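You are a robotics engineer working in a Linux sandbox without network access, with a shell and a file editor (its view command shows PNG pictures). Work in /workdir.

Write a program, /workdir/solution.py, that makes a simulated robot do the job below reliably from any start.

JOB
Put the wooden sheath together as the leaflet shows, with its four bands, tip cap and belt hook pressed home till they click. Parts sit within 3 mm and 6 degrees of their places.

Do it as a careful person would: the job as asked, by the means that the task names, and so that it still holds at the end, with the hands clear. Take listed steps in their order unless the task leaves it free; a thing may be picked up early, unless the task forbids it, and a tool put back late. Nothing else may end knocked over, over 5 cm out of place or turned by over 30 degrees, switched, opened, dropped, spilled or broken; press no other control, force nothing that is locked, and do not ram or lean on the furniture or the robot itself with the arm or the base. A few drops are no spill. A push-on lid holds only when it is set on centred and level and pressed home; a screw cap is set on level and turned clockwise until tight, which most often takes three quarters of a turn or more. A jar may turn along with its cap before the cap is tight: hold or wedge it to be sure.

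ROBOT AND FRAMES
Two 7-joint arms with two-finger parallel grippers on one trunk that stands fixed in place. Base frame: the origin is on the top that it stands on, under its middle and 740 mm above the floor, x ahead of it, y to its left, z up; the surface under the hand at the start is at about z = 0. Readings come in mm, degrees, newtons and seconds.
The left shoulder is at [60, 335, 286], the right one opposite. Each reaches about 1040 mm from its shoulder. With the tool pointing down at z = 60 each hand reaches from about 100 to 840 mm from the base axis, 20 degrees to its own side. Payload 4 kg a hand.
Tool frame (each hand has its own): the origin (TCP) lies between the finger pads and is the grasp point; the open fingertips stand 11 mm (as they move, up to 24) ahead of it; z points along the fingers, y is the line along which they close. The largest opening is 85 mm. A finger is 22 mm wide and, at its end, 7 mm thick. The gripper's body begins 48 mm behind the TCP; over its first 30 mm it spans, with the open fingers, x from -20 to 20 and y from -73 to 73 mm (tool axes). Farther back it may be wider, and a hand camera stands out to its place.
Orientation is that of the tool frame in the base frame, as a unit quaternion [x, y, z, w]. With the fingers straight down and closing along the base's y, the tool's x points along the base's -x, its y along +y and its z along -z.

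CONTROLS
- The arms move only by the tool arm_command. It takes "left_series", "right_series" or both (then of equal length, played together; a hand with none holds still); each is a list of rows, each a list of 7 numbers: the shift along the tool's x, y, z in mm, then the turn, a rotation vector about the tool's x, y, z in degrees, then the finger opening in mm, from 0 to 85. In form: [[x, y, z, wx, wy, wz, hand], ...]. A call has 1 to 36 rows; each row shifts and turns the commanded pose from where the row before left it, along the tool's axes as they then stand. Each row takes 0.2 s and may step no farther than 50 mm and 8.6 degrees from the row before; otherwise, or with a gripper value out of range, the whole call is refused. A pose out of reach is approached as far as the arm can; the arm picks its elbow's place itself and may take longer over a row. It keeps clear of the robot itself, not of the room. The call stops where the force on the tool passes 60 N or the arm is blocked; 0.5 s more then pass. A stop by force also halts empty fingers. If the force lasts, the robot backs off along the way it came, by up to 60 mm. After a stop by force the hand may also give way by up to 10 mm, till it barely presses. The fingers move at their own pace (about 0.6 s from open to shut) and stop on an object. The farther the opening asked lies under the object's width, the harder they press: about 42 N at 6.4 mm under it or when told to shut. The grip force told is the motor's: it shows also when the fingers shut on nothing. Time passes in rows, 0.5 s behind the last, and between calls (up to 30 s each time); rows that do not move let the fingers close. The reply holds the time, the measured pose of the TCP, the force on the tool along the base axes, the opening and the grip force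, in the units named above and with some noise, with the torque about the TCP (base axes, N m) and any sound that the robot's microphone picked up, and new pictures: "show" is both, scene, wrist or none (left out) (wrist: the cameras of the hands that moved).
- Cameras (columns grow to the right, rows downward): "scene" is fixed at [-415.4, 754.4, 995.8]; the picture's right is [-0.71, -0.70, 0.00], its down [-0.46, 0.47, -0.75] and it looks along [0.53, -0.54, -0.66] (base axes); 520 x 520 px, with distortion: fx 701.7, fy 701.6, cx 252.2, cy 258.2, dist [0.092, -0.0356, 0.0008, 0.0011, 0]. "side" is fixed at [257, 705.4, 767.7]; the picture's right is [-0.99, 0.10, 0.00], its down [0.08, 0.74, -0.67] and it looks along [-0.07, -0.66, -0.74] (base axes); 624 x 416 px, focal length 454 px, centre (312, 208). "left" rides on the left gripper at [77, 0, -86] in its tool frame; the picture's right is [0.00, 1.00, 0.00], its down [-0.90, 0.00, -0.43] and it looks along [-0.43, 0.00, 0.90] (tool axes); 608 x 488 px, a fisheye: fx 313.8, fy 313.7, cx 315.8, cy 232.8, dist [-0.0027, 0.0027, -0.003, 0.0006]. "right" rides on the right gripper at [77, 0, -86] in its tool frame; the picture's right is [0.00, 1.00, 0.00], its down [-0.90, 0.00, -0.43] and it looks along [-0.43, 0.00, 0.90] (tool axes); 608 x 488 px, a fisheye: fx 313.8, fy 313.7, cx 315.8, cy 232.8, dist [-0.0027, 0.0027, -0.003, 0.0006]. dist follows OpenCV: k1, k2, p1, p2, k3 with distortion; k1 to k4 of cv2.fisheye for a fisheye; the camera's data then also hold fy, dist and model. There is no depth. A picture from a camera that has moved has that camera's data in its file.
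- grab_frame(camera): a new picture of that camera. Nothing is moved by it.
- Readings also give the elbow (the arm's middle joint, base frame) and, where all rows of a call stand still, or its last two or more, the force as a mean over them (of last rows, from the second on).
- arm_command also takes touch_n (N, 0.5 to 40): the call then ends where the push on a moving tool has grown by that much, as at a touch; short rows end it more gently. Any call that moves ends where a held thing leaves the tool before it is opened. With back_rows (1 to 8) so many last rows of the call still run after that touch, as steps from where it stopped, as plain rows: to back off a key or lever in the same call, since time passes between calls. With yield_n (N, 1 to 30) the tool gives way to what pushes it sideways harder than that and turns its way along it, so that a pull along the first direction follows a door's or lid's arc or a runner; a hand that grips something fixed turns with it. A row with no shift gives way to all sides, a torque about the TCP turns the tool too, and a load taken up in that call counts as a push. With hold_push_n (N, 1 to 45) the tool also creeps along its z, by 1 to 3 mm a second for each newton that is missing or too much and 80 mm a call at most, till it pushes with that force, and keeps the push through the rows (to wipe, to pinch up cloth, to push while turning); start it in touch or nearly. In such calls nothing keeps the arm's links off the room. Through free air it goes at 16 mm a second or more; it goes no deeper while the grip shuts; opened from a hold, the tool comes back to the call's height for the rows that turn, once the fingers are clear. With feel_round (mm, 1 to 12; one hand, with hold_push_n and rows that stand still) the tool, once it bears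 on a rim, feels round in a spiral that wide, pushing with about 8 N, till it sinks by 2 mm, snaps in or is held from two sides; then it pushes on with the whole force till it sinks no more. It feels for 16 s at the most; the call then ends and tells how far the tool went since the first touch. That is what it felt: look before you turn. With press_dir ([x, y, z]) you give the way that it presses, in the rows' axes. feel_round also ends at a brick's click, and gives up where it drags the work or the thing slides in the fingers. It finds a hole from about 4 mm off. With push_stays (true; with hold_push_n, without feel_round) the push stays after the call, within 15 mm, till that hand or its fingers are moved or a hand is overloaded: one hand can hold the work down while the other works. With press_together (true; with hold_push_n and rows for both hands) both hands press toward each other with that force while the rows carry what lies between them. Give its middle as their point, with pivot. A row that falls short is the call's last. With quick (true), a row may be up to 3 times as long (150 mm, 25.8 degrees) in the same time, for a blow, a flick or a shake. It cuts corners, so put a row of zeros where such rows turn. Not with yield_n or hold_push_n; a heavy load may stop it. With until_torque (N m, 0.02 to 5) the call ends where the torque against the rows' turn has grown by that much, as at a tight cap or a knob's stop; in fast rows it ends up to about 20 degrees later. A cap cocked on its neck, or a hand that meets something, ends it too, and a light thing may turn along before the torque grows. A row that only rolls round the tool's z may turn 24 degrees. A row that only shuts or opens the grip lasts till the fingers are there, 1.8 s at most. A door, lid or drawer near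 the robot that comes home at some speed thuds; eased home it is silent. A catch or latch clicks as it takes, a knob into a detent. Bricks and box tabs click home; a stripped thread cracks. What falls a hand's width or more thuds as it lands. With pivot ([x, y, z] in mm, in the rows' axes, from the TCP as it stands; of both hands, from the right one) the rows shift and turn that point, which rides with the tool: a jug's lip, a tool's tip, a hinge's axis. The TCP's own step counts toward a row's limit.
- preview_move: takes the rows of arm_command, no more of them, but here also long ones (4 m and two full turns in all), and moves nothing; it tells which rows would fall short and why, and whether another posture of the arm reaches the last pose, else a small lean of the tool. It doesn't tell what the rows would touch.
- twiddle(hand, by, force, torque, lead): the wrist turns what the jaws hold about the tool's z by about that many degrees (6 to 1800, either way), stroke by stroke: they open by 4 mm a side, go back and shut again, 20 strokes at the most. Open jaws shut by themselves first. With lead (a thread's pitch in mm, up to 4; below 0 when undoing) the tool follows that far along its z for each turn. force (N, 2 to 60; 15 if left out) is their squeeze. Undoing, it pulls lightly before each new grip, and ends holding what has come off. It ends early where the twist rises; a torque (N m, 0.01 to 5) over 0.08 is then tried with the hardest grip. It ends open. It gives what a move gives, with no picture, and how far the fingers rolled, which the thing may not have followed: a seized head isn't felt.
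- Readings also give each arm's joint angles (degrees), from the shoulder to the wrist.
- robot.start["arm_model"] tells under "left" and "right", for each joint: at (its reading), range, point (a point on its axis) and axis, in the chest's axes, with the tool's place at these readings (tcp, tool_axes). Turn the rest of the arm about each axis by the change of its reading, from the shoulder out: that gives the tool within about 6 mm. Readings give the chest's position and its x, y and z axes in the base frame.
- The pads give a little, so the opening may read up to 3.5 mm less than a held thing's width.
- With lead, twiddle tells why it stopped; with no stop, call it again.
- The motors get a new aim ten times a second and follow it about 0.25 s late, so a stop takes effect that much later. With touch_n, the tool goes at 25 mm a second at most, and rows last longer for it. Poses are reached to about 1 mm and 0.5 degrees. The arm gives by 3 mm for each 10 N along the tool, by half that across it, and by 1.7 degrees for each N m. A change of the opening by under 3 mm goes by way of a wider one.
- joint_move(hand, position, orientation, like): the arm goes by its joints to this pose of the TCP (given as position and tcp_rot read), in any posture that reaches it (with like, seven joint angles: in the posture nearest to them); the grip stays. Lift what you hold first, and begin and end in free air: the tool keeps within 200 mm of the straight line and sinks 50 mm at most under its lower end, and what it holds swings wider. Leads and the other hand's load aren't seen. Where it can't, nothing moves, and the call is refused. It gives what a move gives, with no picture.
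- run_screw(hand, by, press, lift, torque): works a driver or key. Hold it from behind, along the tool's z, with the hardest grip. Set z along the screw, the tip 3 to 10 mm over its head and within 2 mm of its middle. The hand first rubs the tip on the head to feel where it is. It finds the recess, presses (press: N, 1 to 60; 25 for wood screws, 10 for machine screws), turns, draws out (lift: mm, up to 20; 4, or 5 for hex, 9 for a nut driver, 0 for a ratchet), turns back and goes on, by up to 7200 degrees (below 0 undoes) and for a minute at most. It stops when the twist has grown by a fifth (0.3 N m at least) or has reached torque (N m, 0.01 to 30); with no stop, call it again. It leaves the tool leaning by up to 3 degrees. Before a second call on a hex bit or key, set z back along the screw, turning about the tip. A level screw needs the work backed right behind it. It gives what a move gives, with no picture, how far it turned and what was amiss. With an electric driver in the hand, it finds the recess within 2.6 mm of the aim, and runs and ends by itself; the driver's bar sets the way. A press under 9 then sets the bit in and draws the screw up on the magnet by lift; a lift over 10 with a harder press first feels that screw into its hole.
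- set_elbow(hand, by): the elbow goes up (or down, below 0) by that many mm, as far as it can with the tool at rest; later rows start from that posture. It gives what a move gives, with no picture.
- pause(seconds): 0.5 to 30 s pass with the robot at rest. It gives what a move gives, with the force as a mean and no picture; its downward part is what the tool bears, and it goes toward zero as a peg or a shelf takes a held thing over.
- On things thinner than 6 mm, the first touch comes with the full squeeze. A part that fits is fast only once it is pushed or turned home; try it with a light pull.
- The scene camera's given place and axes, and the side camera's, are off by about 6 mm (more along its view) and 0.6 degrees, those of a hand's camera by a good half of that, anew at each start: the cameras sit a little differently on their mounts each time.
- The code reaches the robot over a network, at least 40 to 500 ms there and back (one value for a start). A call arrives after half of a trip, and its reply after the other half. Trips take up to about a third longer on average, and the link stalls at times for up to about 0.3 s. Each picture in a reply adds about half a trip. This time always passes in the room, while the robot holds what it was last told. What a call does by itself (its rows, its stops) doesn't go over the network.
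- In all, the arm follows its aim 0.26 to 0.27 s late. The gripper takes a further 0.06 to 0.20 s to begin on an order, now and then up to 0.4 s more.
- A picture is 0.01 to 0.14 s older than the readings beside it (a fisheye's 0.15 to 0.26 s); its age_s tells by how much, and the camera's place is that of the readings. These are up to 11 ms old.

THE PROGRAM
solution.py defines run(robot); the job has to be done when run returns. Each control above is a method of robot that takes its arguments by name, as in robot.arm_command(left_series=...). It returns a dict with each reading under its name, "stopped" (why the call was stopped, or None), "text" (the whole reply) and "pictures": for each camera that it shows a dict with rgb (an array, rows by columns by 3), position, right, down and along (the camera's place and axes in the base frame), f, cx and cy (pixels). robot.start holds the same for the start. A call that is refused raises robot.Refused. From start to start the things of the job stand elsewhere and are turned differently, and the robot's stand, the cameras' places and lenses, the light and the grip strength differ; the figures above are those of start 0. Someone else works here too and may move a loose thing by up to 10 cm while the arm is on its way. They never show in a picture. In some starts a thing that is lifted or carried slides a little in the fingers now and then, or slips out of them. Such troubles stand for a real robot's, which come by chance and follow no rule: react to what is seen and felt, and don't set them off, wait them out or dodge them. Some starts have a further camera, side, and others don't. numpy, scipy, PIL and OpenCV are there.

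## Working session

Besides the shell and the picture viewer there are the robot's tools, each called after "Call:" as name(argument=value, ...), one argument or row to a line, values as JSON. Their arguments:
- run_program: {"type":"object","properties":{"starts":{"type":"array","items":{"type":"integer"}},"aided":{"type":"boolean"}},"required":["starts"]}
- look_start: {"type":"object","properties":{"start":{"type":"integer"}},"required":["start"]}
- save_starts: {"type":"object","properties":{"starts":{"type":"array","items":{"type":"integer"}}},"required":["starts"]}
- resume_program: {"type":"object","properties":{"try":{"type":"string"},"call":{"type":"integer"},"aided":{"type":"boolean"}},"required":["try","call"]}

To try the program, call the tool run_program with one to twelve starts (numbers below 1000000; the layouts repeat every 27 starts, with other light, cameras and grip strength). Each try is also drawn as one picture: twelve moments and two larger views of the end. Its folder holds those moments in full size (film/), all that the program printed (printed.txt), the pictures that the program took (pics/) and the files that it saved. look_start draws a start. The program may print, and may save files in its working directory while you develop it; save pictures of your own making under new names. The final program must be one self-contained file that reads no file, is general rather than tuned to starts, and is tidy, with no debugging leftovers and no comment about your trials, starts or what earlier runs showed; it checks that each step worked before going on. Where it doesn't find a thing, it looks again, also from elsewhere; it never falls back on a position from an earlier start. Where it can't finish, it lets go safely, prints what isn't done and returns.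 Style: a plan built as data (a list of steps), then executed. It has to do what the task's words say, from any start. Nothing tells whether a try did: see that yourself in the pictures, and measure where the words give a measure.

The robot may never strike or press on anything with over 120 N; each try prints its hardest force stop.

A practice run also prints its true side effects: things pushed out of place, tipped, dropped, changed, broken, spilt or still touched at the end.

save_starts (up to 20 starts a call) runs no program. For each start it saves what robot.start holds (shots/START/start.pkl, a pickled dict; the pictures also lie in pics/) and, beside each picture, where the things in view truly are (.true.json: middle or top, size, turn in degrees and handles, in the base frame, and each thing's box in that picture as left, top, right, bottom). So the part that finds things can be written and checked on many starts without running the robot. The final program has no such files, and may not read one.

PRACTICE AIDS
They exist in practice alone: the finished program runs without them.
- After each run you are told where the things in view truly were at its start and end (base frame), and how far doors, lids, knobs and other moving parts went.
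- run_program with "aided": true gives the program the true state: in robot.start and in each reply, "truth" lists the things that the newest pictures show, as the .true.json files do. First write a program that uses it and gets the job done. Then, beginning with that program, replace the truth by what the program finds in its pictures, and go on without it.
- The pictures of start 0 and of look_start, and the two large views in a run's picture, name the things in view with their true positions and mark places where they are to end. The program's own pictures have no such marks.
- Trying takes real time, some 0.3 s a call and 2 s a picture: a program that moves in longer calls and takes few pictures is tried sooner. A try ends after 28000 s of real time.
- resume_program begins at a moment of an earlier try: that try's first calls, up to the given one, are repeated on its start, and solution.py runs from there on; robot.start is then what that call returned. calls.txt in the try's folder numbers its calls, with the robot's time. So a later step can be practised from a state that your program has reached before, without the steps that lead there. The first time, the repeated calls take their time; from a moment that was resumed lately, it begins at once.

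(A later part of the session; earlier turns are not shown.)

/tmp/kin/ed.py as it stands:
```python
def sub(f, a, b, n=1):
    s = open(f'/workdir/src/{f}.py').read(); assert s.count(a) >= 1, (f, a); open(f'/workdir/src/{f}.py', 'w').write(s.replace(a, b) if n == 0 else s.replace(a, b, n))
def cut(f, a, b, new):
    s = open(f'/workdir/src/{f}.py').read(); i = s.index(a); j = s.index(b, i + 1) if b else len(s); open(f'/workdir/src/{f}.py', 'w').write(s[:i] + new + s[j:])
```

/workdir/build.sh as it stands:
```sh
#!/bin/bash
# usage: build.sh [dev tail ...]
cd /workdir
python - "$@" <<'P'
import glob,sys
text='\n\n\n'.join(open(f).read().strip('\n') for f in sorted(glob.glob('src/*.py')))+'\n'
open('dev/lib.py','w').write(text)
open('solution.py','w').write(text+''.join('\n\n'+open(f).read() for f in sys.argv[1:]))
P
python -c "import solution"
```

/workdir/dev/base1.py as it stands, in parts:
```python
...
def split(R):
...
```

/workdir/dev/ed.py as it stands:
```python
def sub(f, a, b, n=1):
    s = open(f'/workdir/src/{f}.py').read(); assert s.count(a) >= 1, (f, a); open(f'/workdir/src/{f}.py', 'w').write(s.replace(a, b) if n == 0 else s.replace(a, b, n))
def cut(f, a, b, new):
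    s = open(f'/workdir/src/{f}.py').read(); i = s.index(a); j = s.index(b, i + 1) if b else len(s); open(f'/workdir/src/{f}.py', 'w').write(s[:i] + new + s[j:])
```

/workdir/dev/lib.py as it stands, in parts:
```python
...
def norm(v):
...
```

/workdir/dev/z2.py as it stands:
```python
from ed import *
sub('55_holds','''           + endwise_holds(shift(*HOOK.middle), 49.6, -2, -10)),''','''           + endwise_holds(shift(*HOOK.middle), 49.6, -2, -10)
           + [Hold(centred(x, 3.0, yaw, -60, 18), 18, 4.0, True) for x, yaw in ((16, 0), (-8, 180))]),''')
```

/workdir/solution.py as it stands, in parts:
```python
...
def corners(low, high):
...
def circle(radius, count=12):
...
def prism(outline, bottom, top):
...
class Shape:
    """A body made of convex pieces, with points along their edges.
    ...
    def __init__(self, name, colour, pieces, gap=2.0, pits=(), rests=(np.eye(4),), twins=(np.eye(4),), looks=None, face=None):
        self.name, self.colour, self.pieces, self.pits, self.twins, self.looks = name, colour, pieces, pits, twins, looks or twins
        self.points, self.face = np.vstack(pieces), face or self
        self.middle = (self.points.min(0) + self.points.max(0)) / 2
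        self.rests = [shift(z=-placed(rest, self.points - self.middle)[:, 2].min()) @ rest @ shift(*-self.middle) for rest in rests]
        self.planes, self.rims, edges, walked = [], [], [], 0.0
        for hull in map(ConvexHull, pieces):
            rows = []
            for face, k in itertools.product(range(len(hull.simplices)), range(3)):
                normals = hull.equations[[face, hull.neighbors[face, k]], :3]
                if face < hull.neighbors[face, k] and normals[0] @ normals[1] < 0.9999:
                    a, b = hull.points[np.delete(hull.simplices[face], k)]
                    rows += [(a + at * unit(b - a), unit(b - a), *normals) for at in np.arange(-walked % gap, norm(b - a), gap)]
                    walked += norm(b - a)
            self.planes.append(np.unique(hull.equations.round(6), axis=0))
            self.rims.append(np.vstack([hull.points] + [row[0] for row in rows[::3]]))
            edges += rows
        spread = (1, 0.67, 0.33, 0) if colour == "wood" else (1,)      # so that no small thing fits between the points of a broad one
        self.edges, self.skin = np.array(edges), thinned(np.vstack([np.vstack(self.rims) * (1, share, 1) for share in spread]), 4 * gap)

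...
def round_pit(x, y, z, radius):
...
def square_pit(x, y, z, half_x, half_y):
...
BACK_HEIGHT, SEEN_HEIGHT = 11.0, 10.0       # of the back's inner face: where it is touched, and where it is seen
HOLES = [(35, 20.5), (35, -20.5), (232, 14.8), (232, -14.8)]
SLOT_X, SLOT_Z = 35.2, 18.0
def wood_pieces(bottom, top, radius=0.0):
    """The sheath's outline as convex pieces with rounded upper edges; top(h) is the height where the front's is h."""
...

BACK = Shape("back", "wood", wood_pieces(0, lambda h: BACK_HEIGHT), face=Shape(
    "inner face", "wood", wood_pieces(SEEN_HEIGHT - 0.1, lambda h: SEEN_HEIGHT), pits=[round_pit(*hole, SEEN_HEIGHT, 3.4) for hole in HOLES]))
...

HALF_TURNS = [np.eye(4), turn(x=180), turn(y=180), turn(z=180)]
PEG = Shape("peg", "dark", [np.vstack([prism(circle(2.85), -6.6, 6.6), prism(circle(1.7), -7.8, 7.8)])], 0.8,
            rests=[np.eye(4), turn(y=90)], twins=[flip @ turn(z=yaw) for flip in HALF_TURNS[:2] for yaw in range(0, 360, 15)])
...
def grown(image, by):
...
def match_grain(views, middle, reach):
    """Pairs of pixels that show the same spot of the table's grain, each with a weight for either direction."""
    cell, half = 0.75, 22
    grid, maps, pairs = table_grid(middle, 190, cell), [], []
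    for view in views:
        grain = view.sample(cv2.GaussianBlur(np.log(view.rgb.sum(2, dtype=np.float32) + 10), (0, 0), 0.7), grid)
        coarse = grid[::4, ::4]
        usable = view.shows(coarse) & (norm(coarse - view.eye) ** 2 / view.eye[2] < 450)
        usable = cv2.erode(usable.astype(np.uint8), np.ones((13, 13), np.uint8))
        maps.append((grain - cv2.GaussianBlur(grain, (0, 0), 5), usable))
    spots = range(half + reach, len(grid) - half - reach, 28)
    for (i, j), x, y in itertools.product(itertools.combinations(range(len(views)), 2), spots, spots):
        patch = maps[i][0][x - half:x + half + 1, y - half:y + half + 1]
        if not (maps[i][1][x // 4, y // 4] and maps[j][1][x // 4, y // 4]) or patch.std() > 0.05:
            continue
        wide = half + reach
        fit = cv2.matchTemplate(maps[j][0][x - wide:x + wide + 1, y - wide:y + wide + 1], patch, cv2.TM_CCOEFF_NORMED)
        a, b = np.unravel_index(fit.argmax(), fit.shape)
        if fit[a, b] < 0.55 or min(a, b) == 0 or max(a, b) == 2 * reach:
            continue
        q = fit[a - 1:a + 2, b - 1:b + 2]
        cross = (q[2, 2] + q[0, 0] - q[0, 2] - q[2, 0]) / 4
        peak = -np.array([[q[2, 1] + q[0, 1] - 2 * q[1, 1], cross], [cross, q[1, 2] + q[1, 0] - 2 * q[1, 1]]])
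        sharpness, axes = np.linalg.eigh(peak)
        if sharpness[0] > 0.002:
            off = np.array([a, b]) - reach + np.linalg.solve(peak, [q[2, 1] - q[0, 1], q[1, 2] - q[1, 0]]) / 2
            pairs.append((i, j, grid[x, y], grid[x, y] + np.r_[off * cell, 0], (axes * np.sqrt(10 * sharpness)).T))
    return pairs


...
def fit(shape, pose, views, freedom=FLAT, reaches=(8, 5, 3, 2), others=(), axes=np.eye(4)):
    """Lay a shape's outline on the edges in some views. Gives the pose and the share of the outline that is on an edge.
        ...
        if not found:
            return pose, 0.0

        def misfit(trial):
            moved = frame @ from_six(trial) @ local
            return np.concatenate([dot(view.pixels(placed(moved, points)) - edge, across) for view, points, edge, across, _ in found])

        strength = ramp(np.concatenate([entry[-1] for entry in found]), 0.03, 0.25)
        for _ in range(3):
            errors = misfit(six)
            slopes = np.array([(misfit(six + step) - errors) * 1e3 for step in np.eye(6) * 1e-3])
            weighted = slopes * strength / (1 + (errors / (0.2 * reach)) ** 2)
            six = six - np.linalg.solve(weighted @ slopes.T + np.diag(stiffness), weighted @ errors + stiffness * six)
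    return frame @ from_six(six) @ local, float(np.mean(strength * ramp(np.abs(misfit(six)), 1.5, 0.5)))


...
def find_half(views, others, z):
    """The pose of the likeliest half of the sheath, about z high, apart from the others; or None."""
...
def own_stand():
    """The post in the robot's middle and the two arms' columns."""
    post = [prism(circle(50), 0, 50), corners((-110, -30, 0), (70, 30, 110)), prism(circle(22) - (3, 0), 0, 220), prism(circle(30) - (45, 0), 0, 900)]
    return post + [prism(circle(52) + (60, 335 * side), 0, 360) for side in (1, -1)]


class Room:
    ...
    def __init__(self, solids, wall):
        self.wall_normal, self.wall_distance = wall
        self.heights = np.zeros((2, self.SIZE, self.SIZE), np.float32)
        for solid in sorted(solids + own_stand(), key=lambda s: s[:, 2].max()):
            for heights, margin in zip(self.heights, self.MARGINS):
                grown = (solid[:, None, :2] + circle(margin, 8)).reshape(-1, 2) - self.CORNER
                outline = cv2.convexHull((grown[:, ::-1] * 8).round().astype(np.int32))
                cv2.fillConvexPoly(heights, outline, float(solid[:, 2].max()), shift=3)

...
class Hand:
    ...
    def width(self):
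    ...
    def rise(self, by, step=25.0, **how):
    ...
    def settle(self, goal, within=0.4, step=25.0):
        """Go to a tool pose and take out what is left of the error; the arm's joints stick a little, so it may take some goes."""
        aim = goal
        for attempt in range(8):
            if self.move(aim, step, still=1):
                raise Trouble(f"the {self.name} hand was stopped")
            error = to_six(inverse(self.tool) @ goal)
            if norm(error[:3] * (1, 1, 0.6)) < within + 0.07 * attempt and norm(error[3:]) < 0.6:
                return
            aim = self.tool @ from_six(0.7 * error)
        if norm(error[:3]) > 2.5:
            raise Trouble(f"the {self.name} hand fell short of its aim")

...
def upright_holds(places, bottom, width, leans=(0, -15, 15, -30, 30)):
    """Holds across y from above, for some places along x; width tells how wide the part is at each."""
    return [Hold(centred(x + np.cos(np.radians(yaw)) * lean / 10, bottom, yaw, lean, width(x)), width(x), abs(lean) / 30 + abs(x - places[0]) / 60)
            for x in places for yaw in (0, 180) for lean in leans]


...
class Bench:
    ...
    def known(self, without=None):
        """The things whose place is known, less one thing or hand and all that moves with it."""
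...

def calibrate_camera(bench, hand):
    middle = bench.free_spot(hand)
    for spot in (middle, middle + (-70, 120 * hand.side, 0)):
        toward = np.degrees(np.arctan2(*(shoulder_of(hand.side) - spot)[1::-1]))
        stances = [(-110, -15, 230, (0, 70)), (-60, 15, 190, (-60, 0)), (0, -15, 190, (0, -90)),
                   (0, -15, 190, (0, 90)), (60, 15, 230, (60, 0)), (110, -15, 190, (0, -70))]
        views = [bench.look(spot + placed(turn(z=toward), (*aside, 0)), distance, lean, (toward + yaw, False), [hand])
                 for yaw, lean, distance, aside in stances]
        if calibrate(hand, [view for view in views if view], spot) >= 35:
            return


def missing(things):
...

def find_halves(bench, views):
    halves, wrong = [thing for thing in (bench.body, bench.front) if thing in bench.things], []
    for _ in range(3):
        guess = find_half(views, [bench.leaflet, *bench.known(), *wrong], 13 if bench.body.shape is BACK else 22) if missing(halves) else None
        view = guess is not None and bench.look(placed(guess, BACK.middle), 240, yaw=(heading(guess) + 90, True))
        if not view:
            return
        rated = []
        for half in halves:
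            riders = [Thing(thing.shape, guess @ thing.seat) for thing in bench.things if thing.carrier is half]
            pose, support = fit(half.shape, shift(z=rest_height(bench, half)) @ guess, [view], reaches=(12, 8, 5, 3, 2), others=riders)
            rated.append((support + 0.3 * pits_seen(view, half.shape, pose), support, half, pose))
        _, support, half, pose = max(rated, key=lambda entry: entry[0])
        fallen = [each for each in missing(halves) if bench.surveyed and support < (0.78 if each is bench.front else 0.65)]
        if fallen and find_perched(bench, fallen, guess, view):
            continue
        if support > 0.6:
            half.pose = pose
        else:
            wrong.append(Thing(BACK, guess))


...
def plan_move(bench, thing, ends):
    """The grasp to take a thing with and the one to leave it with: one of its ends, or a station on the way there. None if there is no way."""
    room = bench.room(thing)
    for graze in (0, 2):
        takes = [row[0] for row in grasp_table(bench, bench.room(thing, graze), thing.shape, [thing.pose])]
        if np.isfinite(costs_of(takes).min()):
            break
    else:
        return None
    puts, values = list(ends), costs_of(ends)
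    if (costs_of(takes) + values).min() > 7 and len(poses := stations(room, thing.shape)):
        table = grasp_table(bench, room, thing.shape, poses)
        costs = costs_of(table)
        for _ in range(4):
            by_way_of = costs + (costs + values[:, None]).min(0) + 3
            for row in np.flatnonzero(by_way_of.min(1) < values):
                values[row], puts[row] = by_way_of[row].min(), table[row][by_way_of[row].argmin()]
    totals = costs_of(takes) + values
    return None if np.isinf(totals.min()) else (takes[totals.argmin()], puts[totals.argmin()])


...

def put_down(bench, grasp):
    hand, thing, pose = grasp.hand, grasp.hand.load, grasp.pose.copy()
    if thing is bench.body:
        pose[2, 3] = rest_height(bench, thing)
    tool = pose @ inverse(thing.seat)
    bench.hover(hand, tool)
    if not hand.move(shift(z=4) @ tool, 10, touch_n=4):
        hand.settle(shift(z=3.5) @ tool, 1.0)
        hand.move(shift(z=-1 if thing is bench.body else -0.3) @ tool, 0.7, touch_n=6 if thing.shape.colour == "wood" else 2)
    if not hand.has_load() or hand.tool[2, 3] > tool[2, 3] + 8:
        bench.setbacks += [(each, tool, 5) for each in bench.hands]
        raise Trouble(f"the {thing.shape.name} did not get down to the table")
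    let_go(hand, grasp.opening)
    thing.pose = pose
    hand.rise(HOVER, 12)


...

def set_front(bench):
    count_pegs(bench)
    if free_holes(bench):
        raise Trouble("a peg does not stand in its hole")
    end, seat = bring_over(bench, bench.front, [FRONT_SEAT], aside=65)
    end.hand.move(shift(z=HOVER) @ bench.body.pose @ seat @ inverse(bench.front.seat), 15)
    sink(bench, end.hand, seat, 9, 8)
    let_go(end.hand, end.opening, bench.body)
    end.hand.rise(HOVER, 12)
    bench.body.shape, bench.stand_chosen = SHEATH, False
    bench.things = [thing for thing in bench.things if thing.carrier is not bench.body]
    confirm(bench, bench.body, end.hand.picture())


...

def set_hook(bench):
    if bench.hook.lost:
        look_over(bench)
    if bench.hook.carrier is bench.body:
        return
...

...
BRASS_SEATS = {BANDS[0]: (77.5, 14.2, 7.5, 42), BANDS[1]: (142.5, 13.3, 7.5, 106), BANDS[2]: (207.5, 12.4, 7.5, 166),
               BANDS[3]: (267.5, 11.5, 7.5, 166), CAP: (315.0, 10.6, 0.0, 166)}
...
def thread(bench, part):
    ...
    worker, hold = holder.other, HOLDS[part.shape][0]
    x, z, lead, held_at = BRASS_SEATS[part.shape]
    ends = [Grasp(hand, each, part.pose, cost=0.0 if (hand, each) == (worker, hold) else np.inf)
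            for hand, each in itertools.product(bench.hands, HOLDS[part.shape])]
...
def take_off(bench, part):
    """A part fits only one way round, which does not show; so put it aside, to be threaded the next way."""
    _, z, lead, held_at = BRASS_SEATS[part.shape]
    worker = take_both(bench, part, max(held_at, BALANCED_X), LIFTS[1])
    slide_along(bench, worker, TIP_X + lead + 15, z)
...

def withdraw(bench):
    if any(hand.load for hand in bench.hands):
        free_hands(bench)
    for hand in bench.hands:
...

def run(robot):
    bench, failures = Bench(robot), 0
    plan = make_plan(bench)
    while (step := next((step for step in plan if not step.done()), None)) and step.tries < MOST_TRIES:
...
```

```bash
cd /workdir/dev; cat > e.py <<'E'
from ed import *
sub('80_banding', '''    x, z, lead, held_at = BRASS_SEATS[part.shape]
    ends =''', '''    _, z, lead, held_at = BRASS_SEATS[part.shape]
    ends =''')
sub('20_shapes', '''            for face, k in itertools.product(range(len(hull.simplices)), range(3)):
                normals = hull.equations[[face, hull.neighbors[face, k]], :3]
                if face < hull.neighbors[face, k] and normals[0] @ normals[1] < 0.9999:
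                    a, b = hull.points[np.delete(hull.simplices[face], k)]
''', '''            for facet, k in itertools.product(range(len(hull.simplices)), range(3)):
                normals = hull.equations[[facet, hull.neighbors[facet, k]], :3]
                if facet < hull.neighbors[facet, k] and normals[0] @ normals[1] < 0.9999:
                    a, b = hull.points[np.delete(hull.simplices[facet], k)]
''')
sub('50_arms', '''                grown = (solid[:, None, :2] + circle(margin, 8)).reshape(-1, 2) - self.CORNER
                outline = cv2.convexHull((grown[:, ::-1] * 8)''', '''                wider = (solid[:, None, :2] + circle(margin, 8)).reshape(-1, 2) - self.CORNER
                outline = cv2.convexHull((wider[:, ::-1] * 8)''')
sub('50_arms', 'for attempt in range(8):', 'for goes in range(8):')
sub('50_arms', 'within + 0.07 * attempt', 'within + 0.07 * goes')
sub('30_views', '''        fit = cv2.matchTemplate(maps[j][0][x - wide:x + wide + 1, y - wide:y + wide + 1], patch, cv2.TM_CCOEFF_NORMED)
        a, b = np.unravel_index(fit.argmax(), fit.shape)
        if fit[a, b] < 0.55 or min(a, b) == 0 or max(a, b) == 2 * reach:
            continue
        q = fit[a - 1:a + 2, b - 1:b + 2]
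''', '''        match = cv2.matchTemplate(maps[j][0][x - wide:x + wide + 1, y - wide:y + wide + 1], patch, cv2.TM_CCOEFF_NORMED)
        a, b = np.unravel_index(match.argmax(), match.shape)
        if match[a, b] < 0.55 or min(a, b) == 0 or max(a, b) == 2 * reach:
            continue
        q = match[a - 1:a + 2, b - 1:b + 2]
''')
sub('75_joining', 'def set_front(bench):\n', 'def set_front(bench):\n    """See that all four pegs stand, and lay the front on them; from then on the halves are one thing, the sheath."""\n')
sub('75_joining', 'def set_hook(bench):\n', 'def set_hook(bench):\n    """Lower the hook into its slot and press it in, unless it turns out to be there already."""\n')
sub('70_handling', 'def put_down(bench, grasp):\n', 'def put_down(bench, grasp):\n    """Lower the held thing to the table till it touches, let go and rise."""\n')
sub('65_survey', 'def find_halves(bench, views):\n', 'def find_halves(bench, views):\n    """Find the missing halves; a close look tells the back, with its peg holes, from the front, with its slot."""\n')
sub('65_survey', 'def calibrate_camera(bench, hand):\n', 'def calibrate_camera(bench, hand):\n    """Look at one spot of the table from six sides to learn how the camera sits; at another if that shows too little grain."""\n')
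sub('90_plan', 'def withdraw(bench):\n', 'def withdraw(bench):\n    """Leave nothing in the fingers, and both hands well above the work."""\n')
sub('90_plan', 'def run(robot):\n', 'def run(robot):\n    """Always do the first step that is not done, so that whatever has come undone is made good before going on."""\n')
E
python e.py; cd ..; ./build.sh; cd dev; OMP_NUM_THREADS=1 python kin.py 0 3 12 | cut -c1-150; cd ..; awk 'length>140' solution.py | cut -c1-60; tail -32 solution.py; cp -r src dev/src_043; md5sum solution.py
```

```text
3 3 OK  7s rows 2342 takes 4 0 1 7 1 2 2 1 2 1 worst 1.6 [] 
12 12 OK  7s rows 2458 takes 4 1 1 6 2 2 2 1 1 1 worst 1.8 [] 
    "inner face", "wood", wood_pieces(SEEN_HEIGHT - 0.1, lam
SHEATH = Shape("sheath", "wood", wood_pieces(0, lambda h: h 
            weight = cv2.resize(view.shows(grid[1::3, 1::3])
    post = [prism(circle(50), 0, 50), corners((-110, -30, 0)
    return [Hold(centred(x + np.cos(np.radians(yaw)) * lean 
        guess = find_half(views, [bench.leaflet, *bench.know
    """The grasp to take a thing with and the one to leave i
        attempt(bench, "free the hands", free_hands)
    if bench.blocked and not attempt(bench, "make room", make_room):
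        attempt(bench, "free the hands", free_hands)
    bench.blocked = None
    note_parting(bench)
    if failures % 3 == 0:
        start_afresh(bench)


def withdraw(bench):
    """Leave nothing in the fingers, and both hands well above the work."""
    if any(hand.load for hand in bench.hands):
        free_hands(bench)
    for hand in bench.hands:
        hand.rise(max(150 - hand.tool[2, 3], 0))


def run(robot):
    """Always do the first step that is not done, so that whatever has come undone is made good before going on."""
    bench, failures = Bench(robot), 0
    plan = make_plan(bench)
    while (step := next((step for step in plan if not step.done()), None)) and step.tries < MOST_TRIES:
        step.tries, clicks, pops = step.tries + 1, bench.rig.clicks, bench.rig.pops
        attempt(bench, "unwind the arms", Bench.unwind)
        failures = 0 if attempt(bench, step.name, step.action) else failures + 1
        if failures:
            recover(bench, failures)
        if (bench.rig.clicks, bench.rig.pops) != (clicks, pops):
            heed_pops(bench, pops)
    attempt(bench, "draw the hands clear", withdraw)
    left = [step.name for step in plan if not step.done()]
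    print("Not done: " + ", ".join(left) if left else "The sheath is put together.")
96bb7dcf8a6a9a642df2eb695ecad698  solution.py
```

```bash
cd /workdir/dev; cat > e.py <<'E'
from ed import *
cut('20_shapes', 'BACK = Shape("back"', '\nHALF_TURNS', '''INNER_FACE = Shape("inner face", "wood", wood_pieces(SEEN_HEIGHT - 0.1, lambda h: SEEN_HEIGHT),
                   pits=[round_pit(*hole, SEEN_HEIGHT, 3.4) for hole in HOLES])
BACK = Shape("back", "wood", wood_pieces(0, lambda h: BACK_HEIGHT), face=INNER_FACE)
FRONT = Shape("front", "wood", wood_pieces(0, lambda h: h, 5), pits=[square_pit(SLOT_X, 0, SLOT_Z, 11.2, 5.5)])
SHEATH = Shape("sheath", "wood", wood_pieces(0, lambda h: h + BACK_HEIGHT, 5),
               pits=[square_pit(SLOT_X, 0, SLOT_Z + BACK_HEIGHT, 11.2, 5.5)])
''')
sub('50_arms', '''corners((-110, -30, 0), (70, 30, 110)), prism(circle(22)''', '''corners((-110, -30, 0), (70, 30, 110)),
            prism(circle(22)''')
sub('55_holds', '''width(x)), width(x), abs(lean) / 30 + abs(x - places[0]) / 60)
''', '''width(x)), width(x),
                 cost=abs(lean) / 30 + abs(x - places[0]) / 60)
''')
sub('65_survey', '''    for _ in range(3):
        guess = find_half(views, [bench.leaflet, *bench.known(), *wrong], 13 if bench.body.shape is BACK else 22) if missing(halves) else None
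''', '''    height = 13 if bench.body.shape is BACK else 22
    for _ in range(3):
        guess = find_half(views, [bench.leaflet, *bench.known(), *wrong], height) if missing(halves) else None
''')
sub('70_handling', '''"""The grasp to take a thing with and the one to leave it with: one of its ends, or a station on the way there. None if there is no way."""''',
 '''"""The grasps to take a thing with and to leave it with, at one of its ends or at a station on the way; None if there are none."""''')
E
python e.py; cd ..; ./build.sh; cd dev; OMP_NUM_THREADS=1 python kin.py 0 3 12 | cut -c1-150; cd ..; awk 'length>140' solution.py | wc -l; sed -n '/^INNER_FACE/,/^HALF_TURNS/p' solution.py; rm -rf dev/src_043; cp -r src dev/src_043; md5sum solution.py; diff -r src dev/src_042 | grep -c '^[<>]'
```

```text
3 3 OK  7s rows 2342 takes 4 0 1 7 1 2 2 1 2 1 worst 1.6 [] 
12 12 OK  7s rows 2458 takes 4 1 1 6 2 2 2 1 1 1 worst 1.8 [] 
1
INNER_FACE = Shape("inner face", "wood", wood_pieces(SEEN_HEIGHT - 0.1, lambda h: SEEN_HEIGHT),
                   pits=[round_pit(*hole, SEEN_HEIGHT, 3.4) for hole in HOLES])
BACK = Shape("back", "wood", wood_pieces(0, lambda h: BACK_HEIGHT), face=INNER_FACE)
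FRONT = Shape("front", "wood", wood_pieces(0, lambda h: h, 5), pits=[square_pit(SLOT_X, 0, SLOT_Z, 11.2, 5.5)])
SHEATH = Shape("sheath", "wood", wood_pieces(0, lambda h: h + BACK_HEIGHT, 5),
               pits=[square_pit(SLOT_X, 0, SLOT_Z + BACK_HEIGHT, 11.2, 5.5)])

HALF_TURNS = [np.eye(4), turn(x=180), turn(y=180), turn(z=180)]
ce4d2fd93445bfc5f199575505211495  solution.py
54
```

Call:
run_program(
  starts=[210,211,212,213,214,215,216,217,218,219,220,221],
)

```text
start 210: the program ran to its end; ended at 1081 s after 686 calls; force stops 0; side effects: none; picture: runs/043_start210/film.png
truly, at the start (base frame, mm): sheath back middle [225.0, 3.0, 6.0], turned -105.0 degrees; carved sheath front middle [341.0, -28.0, 9.0], turned -84.0 degrees; sheath peg middle [216.0, -42.0, 19.0], turned 131.0 degrees; sheath peg middle [179.0, 359.0, 8.0], turned 143.0 degrees; sheath peg middle [266.0, 235.0, 8.0], turned 1.0 degrees; sheath peg middle [214.0, 40.0, 19.0], turned -159.0 degrees; brass band middle [325.0, -299.0, 16.0], turned 89.0 degrees; brass band middle [160.0, -200.0, 15.0], turned -82.0 degrees; brass band middle [230.0, -353.0, 14.0], turned -120.0 degrees; brass band middle [242.0, -229.0, 13.0], turned -113.0 degrees; brass tip cap middle [138.0, -253.0, 12.0], turned 90.0 degrees; belt hook middle [117.0, -40.0, 14.0], turned -37.0 degrees; sheath leaflet middle [545.0, 103.0, 133.0], turned -80.0 degrees
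truly, at the end (base frame, mm): sheath back middle [356.0, -19.0, 7.0], turned -19.0 degrees; carved sheath front middle [356.0, -19.0, 22.0], turned -92.0 degrees; brass band middle [351.0, 68.0, 16.0], turned -25.0 degrees; brass band middle [349.0, 3.0, 15.0], turned -12.0 degrees; brass band middle [347.0, -62.0, 14.0], turned -175.0 degrees; brass band middle [346.0, -122.0, 13.0], turned -177.0 degrees; brass tip cap middle [344.0, -187.0, 13.0], turned -39.0 degrees; belt hook middle [352.0, 102.0, 37.0], turned -91.0 degrees; sheath leaflet middle [545.0, 103.0, 133.0], turned -80.0 degrees
slide band 4 on: the band 4 is not where it was
The sheath is put together.

start 211: the program ran to its end; ended at 967 s after 626 calls; force stops 0; side effects: none; picture: runs/043_start211/film.png
truly, at the start (base frame, mm): sheath back middle [227.0, 76.0, 6.0], turned -102.0 degrees; carved sheath front middle [336.0, 66.0, 9.0], turned -90.0 degrees; sheath peg middle [111.0, 70.0, 8.0], turned -148.0 degrees; sheath peg middle [208.0, 107.0, 19.0], turned -180.0 degrees; sheath peg middle [163.0, 142.0, 8.0], turned -153.0 degrees; sheath peg middle [397.0, 122.0, 8.0], turned -161.0 degrees; brass band middle [435.0, -249.0, 16.0], turned 106.0 degrees; brass band middle [225.0, -141.0, 15.0], turned -129.0 degrees; brass band middle [263.0, -247.0, 14.0], turned -83.0 degrees; brass band middle [293.0, -202.0, 13.0], turned -121.0 degrees; brass tip cap middle [255.0, -346.0, 12.0], turned 121.0 degrees; belt hook middle [418.0, 361.0, 14.0], turned 65.0 degrees; sheath leaflet middle [542.0, 12.0, 133.0], turned -82.0 degrees
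truly, at the end (base frame, mm): sheath back middle [355.0, 41.0, 7.0], turned 176.0 degrees; carved sheath front middle [355.0, 41.0, 22.0], turned -91.0 degrees; brass band middle [349.0, 127.0, 16.0], turned 177.0 degrees; brass band middle [348.0, 62.0, 15.0], turned 1.0 degrees; brass band middle [347.0, -3.0, 14.0], turned 2.0 degrees; brass band middle [346.0, -63.0, 13.0], turned 160.0 degrees; brass tip cap middle [345.0, -128.0, 12.0], turned 172.0 degrees; belt hook middle [350.0, 161.0, 37.0], turned -90.0 degrees; sheath leaflet middle [542.0, 12.0, 133.0], turned -82.0 degrees
The sheath is put together.

start 212: the program ran to its end; ended at 1132 s after 677 calls; force stops 0; side effects: none; picture: runs/043_start212/film.png
truly, at the start (base frame, mm): sheath back middle [245.0, 113.0, 6.0], turned -99.0 degrees; carved sheath front middle [361.0, 75.0, 9.0], turned -91.0 degrees; sheath peg middle [315.0, 316.0, 8.0], turned -40.0 degrees; sheath peg middle [214.0, 177.0, 19.0], turned 3.0 degrees; sheath peg middle [237.0, 449.0, 8.0], turned 161.0 degrees; sheath peg middle [111.0, 114.0, 8.0], turned -72.0 degrees; brass band middle [392.0, -204.0, 16.0], turned 115.0 degrees; brass band middle [157.0, -44.0, 15.0], turned -68.0 degrees; brass band middle [122.0, -112.0, 14.0], turned -110.0 degrees; brass band middle [415.0, -121.0, 13.0], turned -137.0 degrees; brass tip cap middle [190.0, -269.0, 12.0], turned 89.0 degrees; belt hook middle [163.0, 282.0, 14.0], turned -58.0 degrees; sheath leaflet middle [561.0, 139.0, 133.0], turned -92.0 degrees
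truly, at the end (base frame, mm): sheath back middle [379.0, 140.0, 7.0], turned -158.0 degrees; carved sheath front middle [379.0, 140.0, 22.0], turned -91.0 degrees; brass band middle [373.0, 226.0, 16.0], turned -161.0 degrees; brass band middle [371.0, 161.0, 15.0], turned -172.0 degrees; brass band middle [370.0, 96.0, 14.0], turned -8.0 degrees; brass band middle [369.0, 36.0, 13.0], turned -176.0 degrees; brass tip cap middle [368.0, -29.0, 12.0], turned 0.0 degrees; belt hook middle [373.0, 261.0, 37.0], turned -91.0 degrees; sheath leaflet middle [561.0, 139.0, 133.0], turned -92.0 degrees
The sheath is put together.

start 213: the program ran to its end; ended at 1055 s after 708 calls; force stops 0; side effects: none; picture: runs/043_start213/film.png
truly, at the start (base frame, mm): sheath back middle [233.0, 5.0, 6.0], turned -105.0 degrees; carved sheath front middle [324.0, -23.0, 9.0], turned -90.0 degrees; sheath peg middle [269.0, 226.0, 8.0], turned 166.0 degrees; sheath peg middle [326.0, 240.0, 8.0], turned 36.0 degrees; sheath peg middle [157.0, 49.0, 8.0], turned -166.0 degrees; sheath peg middle [117.0, 106.0, 8.0], turned 77.0 degrees; brass band middle [192.0, -358.0, 16.0], turned 88.0 degrees; brass band middle [96.0, -157.0, 15.0], turned -70.0 degrees; brass band middle [239.0, -275.0, 14.0], turned -82.0 degrees; brass band middle [299.0, -234.0, 13.0], turned -128.0 degrees; brass tip cap middle [263.0, -422.0, 12.0], turned 91.0 degrees; belt hook middle [335.0, 380.0, 14.0], turned 170.0 degrees; sheath leaflet middle [554.0, 38.0, 133.0], turned -108.0 degrees
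truly, at the end (base frame, mm): sheath back middle [334.0, 45.0, 7.0], turned 179.0 degrees; carved sheath front middle [334.0, 45.0, 22.0], turned -91.0 degrees; brass band middle [328.0, 131.0, 16.0], turned 180.0 degrees; brass band middle [327.0, 66.0, 15.0], turned -3.0 degrees; brass band middle [326.0, 1.0, 14.0], turned -2.0 degrees; brass band middle [324.0, -59.0, 13.0], turned 179.0 degrees; brass tip cap middle [323.0, -124.0, 13.0], turned 179.0 degrees; belt hook middle [329.0, 165.0, 37.0], turned -91.0 degrees; sheath leaflet middle [554.0, 38.0, 133.0], turned -108.0 degrees
slide band 3 on: the band 3 is not where it was
The sheath is put together.

start 214: the program ran to its end; ended at 2014 s after 1311 calls; force stops 0; side effects: none; picture: runs/043_start214/film.png
truly, at the start (base frame, mm): sheath back middle [237.0, -2.0, 6.0], turned -103.0 degrees; carved sheath front middle [340.0, -17.0, 9.0], turned -91.0 degrees; sheath peg middle [161.0, -10.0, 8.0], turned -77.0 degrees; sheath peg middle [163.0, -40.0, 8.0], turned 44.0 degrees; sheath peg middle [241.0, -2.0, 19.0], turned 169.0 degrees; brass band middle [327.0, -377.0, 16.0], turned 71.0 degrees; brass band middle [209.0, -247.0, 15.0], turned -62.0 degrees; brass band middle [158.0, -356.0, 14.0], turned -76.0 degrees; brass band middle [351.0, -265.0, 13.0], turned -144.0 degrees; brass tip cap middle [197.0, -421.0, 12.0], turned 97.0 degrees; belt hook middle [261.0, 315.0, 14.0], turned 113.0 degrees; sheath leaflet middle [503.0, 58.0, 133.0], turned -92.0 degrees
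truly, at the end (base frame, mm): sheath back middle [340.0, -161.0, 8.0], turned -5.0 degrees; carved sheath front middle [340.0, -161.0, 22.0], turned -91.0 degrees; brass band middle [333.0, -74.0, 16.0], turned 174.0 degrees; brass band middle [333.0, -139.0, 15.0], turned -5.0 degrees; brass band middle [332.0, -204.0, 14.0], turned -177.0 degrees; brass band middle [332.0, -264.0, 13.0], turned -178.0 degrees; brass tip cap middle [331.0, -329.0, 13.0], turned -7.0 degrees; belt hook middle [334.0, -40.0, 37.0], turned -91.0 degrees; sheath leaflet middle [503.0, 58.0, 133.0], turned -92.0 degrees
slide band 1 on: the left arm was stopped
slide tip cap on: the tip cap did not come up
The sheath is put together.

start 215: the program ran to its end; ended at 1200 s after 701 calls; force stops 0; side effects: none; picture: runs/043_start215/film.png
truly, at the start (base frame, mm): sheath back middle [626.0, 72.0, 6.0], turned 169.0 degrees; carved sheath front middle [558.0, -63.0, 9.0], turned -168.0 degrees; sheath peg middle [715.0, 220.0, 8.0], turned -117.0 degrees; sheath peg middle [650.0, 143.0, 8.0], turned 136.0 degrees; sheath peg middle [684.0, 101.0, 19.0], turned 130.0 degrees; sheath peg middle [666.0, 216.0, 8.0], turned 58.0 degrees; brass band middle [293.0, -21.0, 16.0], turned 10.0 degrees; brass band middle [334.0, 104.0, 15.0], turned -167.0 degrees; brass band middle [263.0, 153.0, 14.0], turned 162.0 degrees; brass band middle [330.0, 38.0, 13.0], turned 133.0 degrees; brass tip cap middle [291.0, -97.0, 12.0], turned -35.0 degrees; belt hook middle [811.0, -26.0, 14.0], turned -4.0 degrees; sheath leaflet middle [593.0, -270.0, 133.0], turned 179.0 degrees
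truly, at the end (base frame, mm): sheath back middle [556.0, 176.0, 8.0], turned -158.0 degrees; carved sheath front middle [556.0, 176.0, 22.0], turned 109.0 degrees; brass band middle [591.0, 97.0, 16.0], turned -159.0 degrees; brass band middle [570.0, 158.0, 15.0], turned -29.0 degrees; brass band middle [549.0, 220.0, 14.0], turned 18.0 degrees; brass band middle [529.0, 276.0, 13.0], turned -158.0 degrees; brass tip cap middle [508.0, 338.0, 12.0], turned -156.0 degrees; belt hook middle [602.0, 64.0, 37.0], turned 109.0 degrees; sheath leaflet middle [593.0, -270.0, 133.0], turned 179.0 degrees
The sheath is put together.

start 216: the program ran to its end; ended at 1255 s after 781 calls; force stops 0; side effects: none; picture: runs/043_start216/film.png
truly, at the start (base frame, mm): sheath back middle [226.0, 129.0, 6.0], turned -103.0 degrees; carved sheath front middle [353.0, 75.0, 9.0], turned -89.0 degrees; sheath peg middle [38.0, 203.0, 8.0], turned -44.0 degrees; sheath peg middle [145.0, 79.0, 8.0], turned -145.0 degrees; sheath peg middle [244.0, 304.0, 3.0], turned -151.0 degrees; sheath peg middle [215.0, 176.0, 19.0], turned 76.0 degrees; brass band middle [380.0, -199.0, 16.0], turned 70.0 degrees; brass band middle [229.0, -82.0, 15.0], turned -101.0 degrees; brass band middle [100.0, -129.0, 14.0], turned -100.0 degrees; brass band middle [269.0, -124.0, 13.0], turned -116.0 degrees; brass tip cap middle [188.0, -330.0, 12.0], turned 101.0 degrees; belt hook middle [436.0, 366.0, 14.0], turned 112.0 degrees; sheath leaflet middle [564.0, 93.0, 133.0], turned -81.0 degrees
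truly, at the end (base frame, mm): sheath back middle [370.0, 102.0, 7.0], turned -5.0 degrees; carved sheath front middle [370.0, 102.0, 22.0], turned -93.0 degrees; brass band middle [367.0, 188.0, 16.0], turned -8.0 degrees; brass band middle [363.0, 123.0, 15.0], turned 179.0 degrees; brass band middle [360.0, 58.0, 14.0], turned 179.0 degrees; brass band middle [356.0, -1.0, 13.0], turned 180.0 degrees; brass tip cap middle [353.0, -66.0, 12.0], turned 176.0 degrees; belt hook middle [369.0, 222.0, 37.0], turned -93.0 degrees; sheath leaflet middle [564.0, 93.0, 133.0], turned -81.0 degrees
put peg 4 in: no way was found to move the peg
The sheath is put together.

start 217: the program ran to its end; ended at 1286 s after 768 calls; force stops 0; side effects: none; picture: runs/043_start217/film.png
truly, at the start (base frame, mm): sheath back middle [626.0, 72.0, 6.0], turned 165.0 degrees; carved sheath front middle [580.0, -32.0, 9.0], turned 175.0 degrees; sheath peg middle [825.0, 47.0, 8.0], turned -152.0 degrees; sheath peg middle [617.0, 131.0, 8.0], turned -155.0 degrees; sheath peg middle [843.0, -71.0, 8.0], turned 103.0 degrees; sheath peg middle [801.0, 271.0, 8.0], turned -99.0 degrees; brass band middle [313.0, -83.0, 16.0], turned 13.0 degrees; brass band middle [389.0, 159.0, 15.0], turned -160.0 degrees; brass band middle [278.0, 33.0, 14.0], turned 173.0 degrees; brass band middle [386.0, 59.0, 13.0], turned 126.0 degrees; brass tip cap middle [170.0, 109.0, 12.0], turned 25.0 degrees; belt hook middle [693.0, 246.0, 14.0], turned -134.0 degrees; sheath leaflet middle [733.0, -240.0, 133.0], turned -170.0 degrees
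truly, at the end (base frame, mm): sheath back middle [482.0, 190.0, 7.0], turned -160.0 degrees; carved sheath front middle [482.0, 190.0, 22.0], turned 108.0 degrees; brass band middle [516.0, 110.0, 16.0], turned -161.0 degrees; brass band middle [496.0, 172.0, 15.0], turned 20.0 degrees; brass band middle [475.0, 234.0, 14.0], turned -160.0 degrees; brass band middle [457.0, 291.0, 13.0], turned -157.0 degrees; brass tip cap middle [437.0, 353.0, 12.0], turned -159.0 degrees; belt hook middle [526.0, 78.0, 37.0], turned 107.0 degrees; sheath leaflet middle [733.0, -240.0, 133.0], turned -170.0 degrees
The sheath is put together.

start 218: the program ran to its end; ended at 1454 s after 814 calls; force stops 0; side effects: none; picture: runs/043_start218/film.png
truly, at the start (base frame, mm): sheath back middle [229.0, 141.0, 6.0], turned -103.0 degrees; carved sheath front middle [333.0, 79.0, 9.0], turned -91.0 degrees; sheath peg middle [230.0, 487.0, 8.0], turned -44.0 degrees; sheath peg middle [80.0, 160.0, 8.0], turned 35.0 degrees; sheath peg middle [279.0, 341.0, 8.0], turned -22.0 degrees; sheath peg middle [153.0, 118.0, 8.0], turned -122.0 degrees; brass band middle [346.0, -225.0, 16.0], turned 101.0 degrees; brass band middle [82.0, -99.0, 15.0], turned -71.0 degrees; brass band middle [163.0, -195.0, 14.0], turned -78.0 degrees; brass band middle [282.0, -124.0, 13.0], turned -109.0 degrees; brass tip cap middle [382.0, -315.0, 12.0], turned 89.0 degrees; belt hook middle [369.0, 294.0, 14.0], turned 134.0 degrees; sheath leaflet middle [535.0, -15.0, 133.0], turned -91.0 degrees
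truly, at the end (base frame, mm): sheath back middle [351.0, 60.0, 7.0], turned -162.0 degrees; carved sheath front middle [351.0, 60.0, 22.0], turned -91.0 degrees; brass band middle [344.0, 147.0, 16.0], turned -139.0 degrees; brass band middle [343.0, 82.0, 15.0], turned -48.0 degrees; brass band middle [342.0, 17.0, 14.0], turned -151.0 degrees; brass band middle [341.0, -43.0, 13.0], turned -7.0 degrees; brass tip cap middle [340.0, -108.0, 12.0], turned -8.0 degrees; belt hook middle [345.0, 181.0, 37.0], turned -92.0 degrees; sheath leaflet middle [535.0, -15.0, 133.0], turned -91.0 degrees
slide band 2 on: the band 2 slipped out of the fingers
slide tip cap on: the tip cap slipped out of the fingers
The sheath is put together.

start 219: the program ran to its end; ended at 1683 s after 957 calls; force stops 0; side effects: none; picture: runs/043_start219/film.png
truly, at the start (base frame, mm): sheath back middle [231.0, 85.0, 6.0], turned -106.0 degrees; carved sheath front middle [332.0, 62.0, 9.0], turned -92.0 degrees; sheath peg middle [357.0, 288.0, 8.0], turned -124.0 degrees; sheath peg middle [157.0, 240.0, 8.0], turned 22.0 degrees; sheath peg middle [223.0, 287.0, 8.0], turned 39.0 degrees; sheath peg middle [416.0, 189.0, 8.0], turned -178.0 degrees; brass band middle [349.0, -204.0, 16.0], turned 124.0 degrees; brass band middle [255.0, -166.0, 15.0], turned -81.0 degrees; brass band middle [149.0, -106.0, 14.0], turned -83.0 degrees; brass band middle [337.0, -137.0, 13.0], turned -133.0 degrees; brass tip cap middle [154.0, -315.0, 12.0], turned 98.0 degrees; belt hook middle [143.0, 98.0, 14.0], turned -153.0 degrees; sheath leaflet middle [561.0, 133.0, 133.0], turned -95.0 degrees
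truly, at the end (base frame, mm): sheath back middle [355.0, 59.0, 7.0], turned -10.0 degrees; carved sheath front middle [355.0, 60.0, 22.0], turned -92.0 degrees; brass band middle [350.0, 146.0, 16.0], turned -12.0 degrees; brass band middle [348.0, 81.0, 15.0], turned -175.0 degrees; brass band middle [346.0, 16.0, 14.0], turned -177.0 degrees; brass band middle [344.0, -44.0, 13.0], turned -177.0 degrees; brass tip cap middle [342.0, -109.0, 13.0], turned -3.0 degrees; belt hook middle [351.0, 181.0, 37.0], turned -92.0 degrees; sheath leaflet middle [561.0, 133.0, 133.0], turned -95.0 degrees
slide band 1 on: the band 1 is not where it was
slide band 1 on: the band 1 is not where it was
slide band 1 on: the band 1 is not where it was
slide band 1 on: no way was found to move the band 1
The sheath is put together.

start 220: the program ran to its end; ended at 1635 s after 825 calls; force stops 0; side effects: none; picture: runs/043_start220/film.png
truly, at the start (base frame, mm): sheath back middle [223.0, 62.0, 6.0], turned -102.0 degrees; carved sheath front middle [329.0, -3.0, 9.0], turned -92.0 degrees; sheath peg middle [391.0, 9.0, 8.0], turned -70.0 degrees; sheath peg middle [100.0, 171.0, 8.0], turned -126.0 degrees; sheath peg middle [293.0, 404.0, 8.0], turned 83.0 degrees; sheath peg middle [436.0, 247.0, 8.0], turned -95.0 degrees; brass band middle [291.0, -320.0, 16.0], turned 64.0 degrees; brass band middle [217.0, -190.0, 15.0], turned -122.0 degrees; brass band middle [189.0, -341.0, 14.0], turned -48.0 degrees; brass band middle [306.0, -235.0, 13.0], turned -143.0 degrees; brass tip cap middle [182.0, -437.0, 12.0], turned 121.0 degrees; belt hook middle [140.0, 376.0, 14.0], turned -19.0 degrees; sheath leaflet middle [543.0, -21.0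, 133.0], turned -88.0 degrees
truly, at the end (base frame, mm): sheath back middle [360.0, 21.0, 8.0], turned -3.0 degrees; carved sheath front middle [360.0, 21.0, 22.0], turned -90.0 degrees; brass band middle [353.0, 107.0, 16.0], turned -5.0 degrees; brass band middle [353.0, 42.0, 15.0], turned -177.0 degrees; brass band middle [352.0, -23.0, 14.0], turned -177.0 degrees; brass band middle [352.0, -83.0, 13.0], turned -177.0 degrees; brass tip cap middle [352.0, -148.0, 13.0], turned -1.0 degrees; belt hook middle [353.0, 141.0, 37.0], turned -90.0 degrees; sheath leaflet middle [543.0, -21.0, 133.0], turned -88.0 degrees
put peg 2 in: the peg did not come up
put peg 3 in: the peg did not come up
put peg 3 in: the peg did not come up
The sheath is put together.

start 221: the program ran to its end; ended at 966 s after 647 calls; force stops 0; side effects: none; picture: runs/043_start221/film.png
truly, at the start (base frame, mm): sheath back middle [227.0, 26.0, 6.0], turned -101.0 degrees; carved sheath front middle [345.0, 16.0, 9.0], turned -99.0 degrees; sheath peg middle [193.0, 188.0, 19.0], turned 121.0 degrees; sheath peg middle [175.0, 290.0, 8.0], turned -109.0 degrees; sheath peg middle [132.0, 27.0, 8.0], turned 91.0 degrees; sheath peg middle [142.0, 79.0, 8.0], turned -14.0 degrees; brass band middle [386.0, -281.0, 16.0], turned 67.0 degrees; brass band middle [70.0, -243.0, 15.0], turned -112.0 degrees; brass band middle [293.0, -312.0, 14.0], turned -77.0 degrees; brass band middle [194.0, -193.0, 13.0], turned -122.0 degrees; brass tip cap middle [279.0, -371.0, 12.0], turned 72.0 degrees; belt hook middle [129.0, 121.0, 14.0], turned 150.0 degrees; sheath leaflet middle [544.0, 63.0, 133.0], turned -87.0 degrees
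truly, at the end (base frame, mm): sheath back middle [377.0, 25.0, 7.0], turned -12.0 degrees; carved sheath front middle [377.0, 25.0, 22.0], turned -89.0 degrees; sheath peg middle [386.0, -43.0, 14.0], turned 100.0 degrees; sheath peg middle [356.0, -43.0, 14.0], turned -63.0 degrees; brass band middle [369.0, 112.0, 16.0], turned -18.0 degrees; brass band middle [370.0, 47.0, 15.0], turned -170.0 degrees; brass band middle [370.0, -18.0, 14.0], turned -6.0 degrees; brass band middle [371.0, -78.0, 13.0], turned -166.0 degrees; brass tip cap middle [372.0, -143.0, 12.0], turned -1.0 degrees; belt hook middle [369.0, 146.0, 37.0], turned -89.0 degrees; sheath leaflet middle [544.0, 63.0, 133.0], turned -87.0 degrees
The sheath is put together.
```

```bash
cd /workdir; cat > dev/endcheck.py <<'E'
import sys, numpy as np
# start yaw | back front b1 b2 b3 b4 cap hook (x y z each)
for line in sys.stdin:
    v = list(map(float, line.split())); s, yaw, p = int(v[0]), v[1], np.array(v[2:]).reshape(-1, 3)
    u = p[6, :2] - p[2, :2]; u /= np.linalg.norm(u); n = np.array([-u[1], u[0]])
    rel = np.c_[(p[:, :2] - p[0, :2]) @ u, (p[:, :2] - p[0, :2]) @ n, p[:, 2]]
    nom = np.array([(0, 0, 7.4), (0, 0, 22), (-86.5, -7.3, 16), (-21.5, -7.3, 15), (43.5, -7.3, 14), (103.5, -7.3, 13), (168.5, -7.3, 12.5), (-120.5, -7.3, 37)])
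    print(s, 'worst off %.1f mm' % np.linalg.norm(rel - nom, axis=1).max(), 'front yaw off %.1f' % ((np.degrees(np.arctan2(u[1], u[0])) - yaw + 180) % 360 - 180))
E
python dev/endcheck.py <<'E'
210 -92 356 -19 7 356 -19 22 351 68 16 349 3 15 347 -62 14 346 -122 13 344 -187 13 352 102 37
211 -91 355 41 7 355 41 22 349 127 16 348 62 15 347 -3 14 346 -63 13 345 -128 12 350 161 37
212 -91 379 140 7 379 140 22 373 226 16 371 161 15 370 96 14 369 36 13 368 -29 12 373 261 37
213 -91 334 45 7 334 45 22 328 131 16 327 66 15 326 1 14 324 -59 13 323 -124 13 329 165 37
214 -91 340 -161 8 340 -161 22 333 -74 16 333 -139 15 332 -204 14 332 -264 13 331 -329 13 334 -40 37
215 109 556 176 8 556 176 22 591 97 16 570 158 15 549 220 14 529 276 13 508 338 12 602 64 37
216 -93 370 102 7 370 102 22 367 188 16 363 123 15 360 58 14 356 -1 13 353 -66 12 369 222 37
217 108 482 190 7 482 190 22 516 110 16 496 172 15 475 234 14 457 291 13 437 353 12 526 78 37
218 -91 351 60 7 351 60 22 344 147 16 343 82 15 342 17 14 341 -43 13 340 -108 12 345 181 37
219 -92 355 59 7 355 60 22 350 146 16 348 81 15 346 16 14 344 -44 13 342 -109 13 351 181 37
220 -90 360 21 8 360 21 22 353 107 16 353 42 15 352 -23 14 352 -83 13 352 -148 13 353 141 37
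221 -89 377 25 7 377 25 22 369 112 16 370 47 15 370 -18 14 371 -78 13 372 -143 12 369 146 37
E
head -c 600 runs/043_start214/calls.txt; echo; grep -c -i "snap" runs/043_start21*/calls.txt | head -3; grep -n -i "stopp\|left the tool" runs/043_start214/calls.txt | head -5 | cut -c1-200; ls runs/043_start214/pics | wc -l
```

```text
210 worst off 0.6 mm front yaw off 0.4
211 worst off 0.8 mm front yaw off 0.1
212 worst off 1.3 mm front yaw off -0.1
213 worst off 0.9 mm front yaw off -0.1
214 worst off 0.8 mm front yaw off 0.6
215 worst off 0.6 mm front yaw off 0.0
216 worst off 1.2 mm front yaw off -0.2
217 worst off 0.7 mm front yaw off 0.0
218 worst off 1.2 mm front yaw off 0.1
219 worst off 1.4 mm front yaw off 0.2
220 worst off 0.7 mm front yaw off -0.2
221 worst off 0.9 mm front yaw off -0.3
1 0.8 s preview_move
2 4.2 s arm_command
3 7.3 s arm_command
4 7.5 s preview_move
5 11.0 s arm_command
6 14.4 s arm_command
7 18.1 s arm_command
8 18.3 s grab_frame
9 18.7 s preview_move
10 22.2 s arm_command
11 24.1 s arm_command
12 24.2 s preview_move
13 27.9 s arm_command
14 30.5 s arm_command
15 30.7 s grab_frame
16 30.9 s preview_move
17 34.6 s arm_command
18 36.4 s arm_command
19 36.6 s grab_frame
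20 36.8 s preview_move
21 39.3 s arm_command
22 39.4 s grab_frame
23 39.7 s preview_move
24 42.4 s arm_command
25 42.5 s grab_frame
26 42.8 s preview_move
27 45.6 s arm_command
28 45.8 s grab_f
runs/043_start210/calls.txt:0
runs/043_start211/calls.txt:0
runs/043_start212/calls.txt:0
342
```

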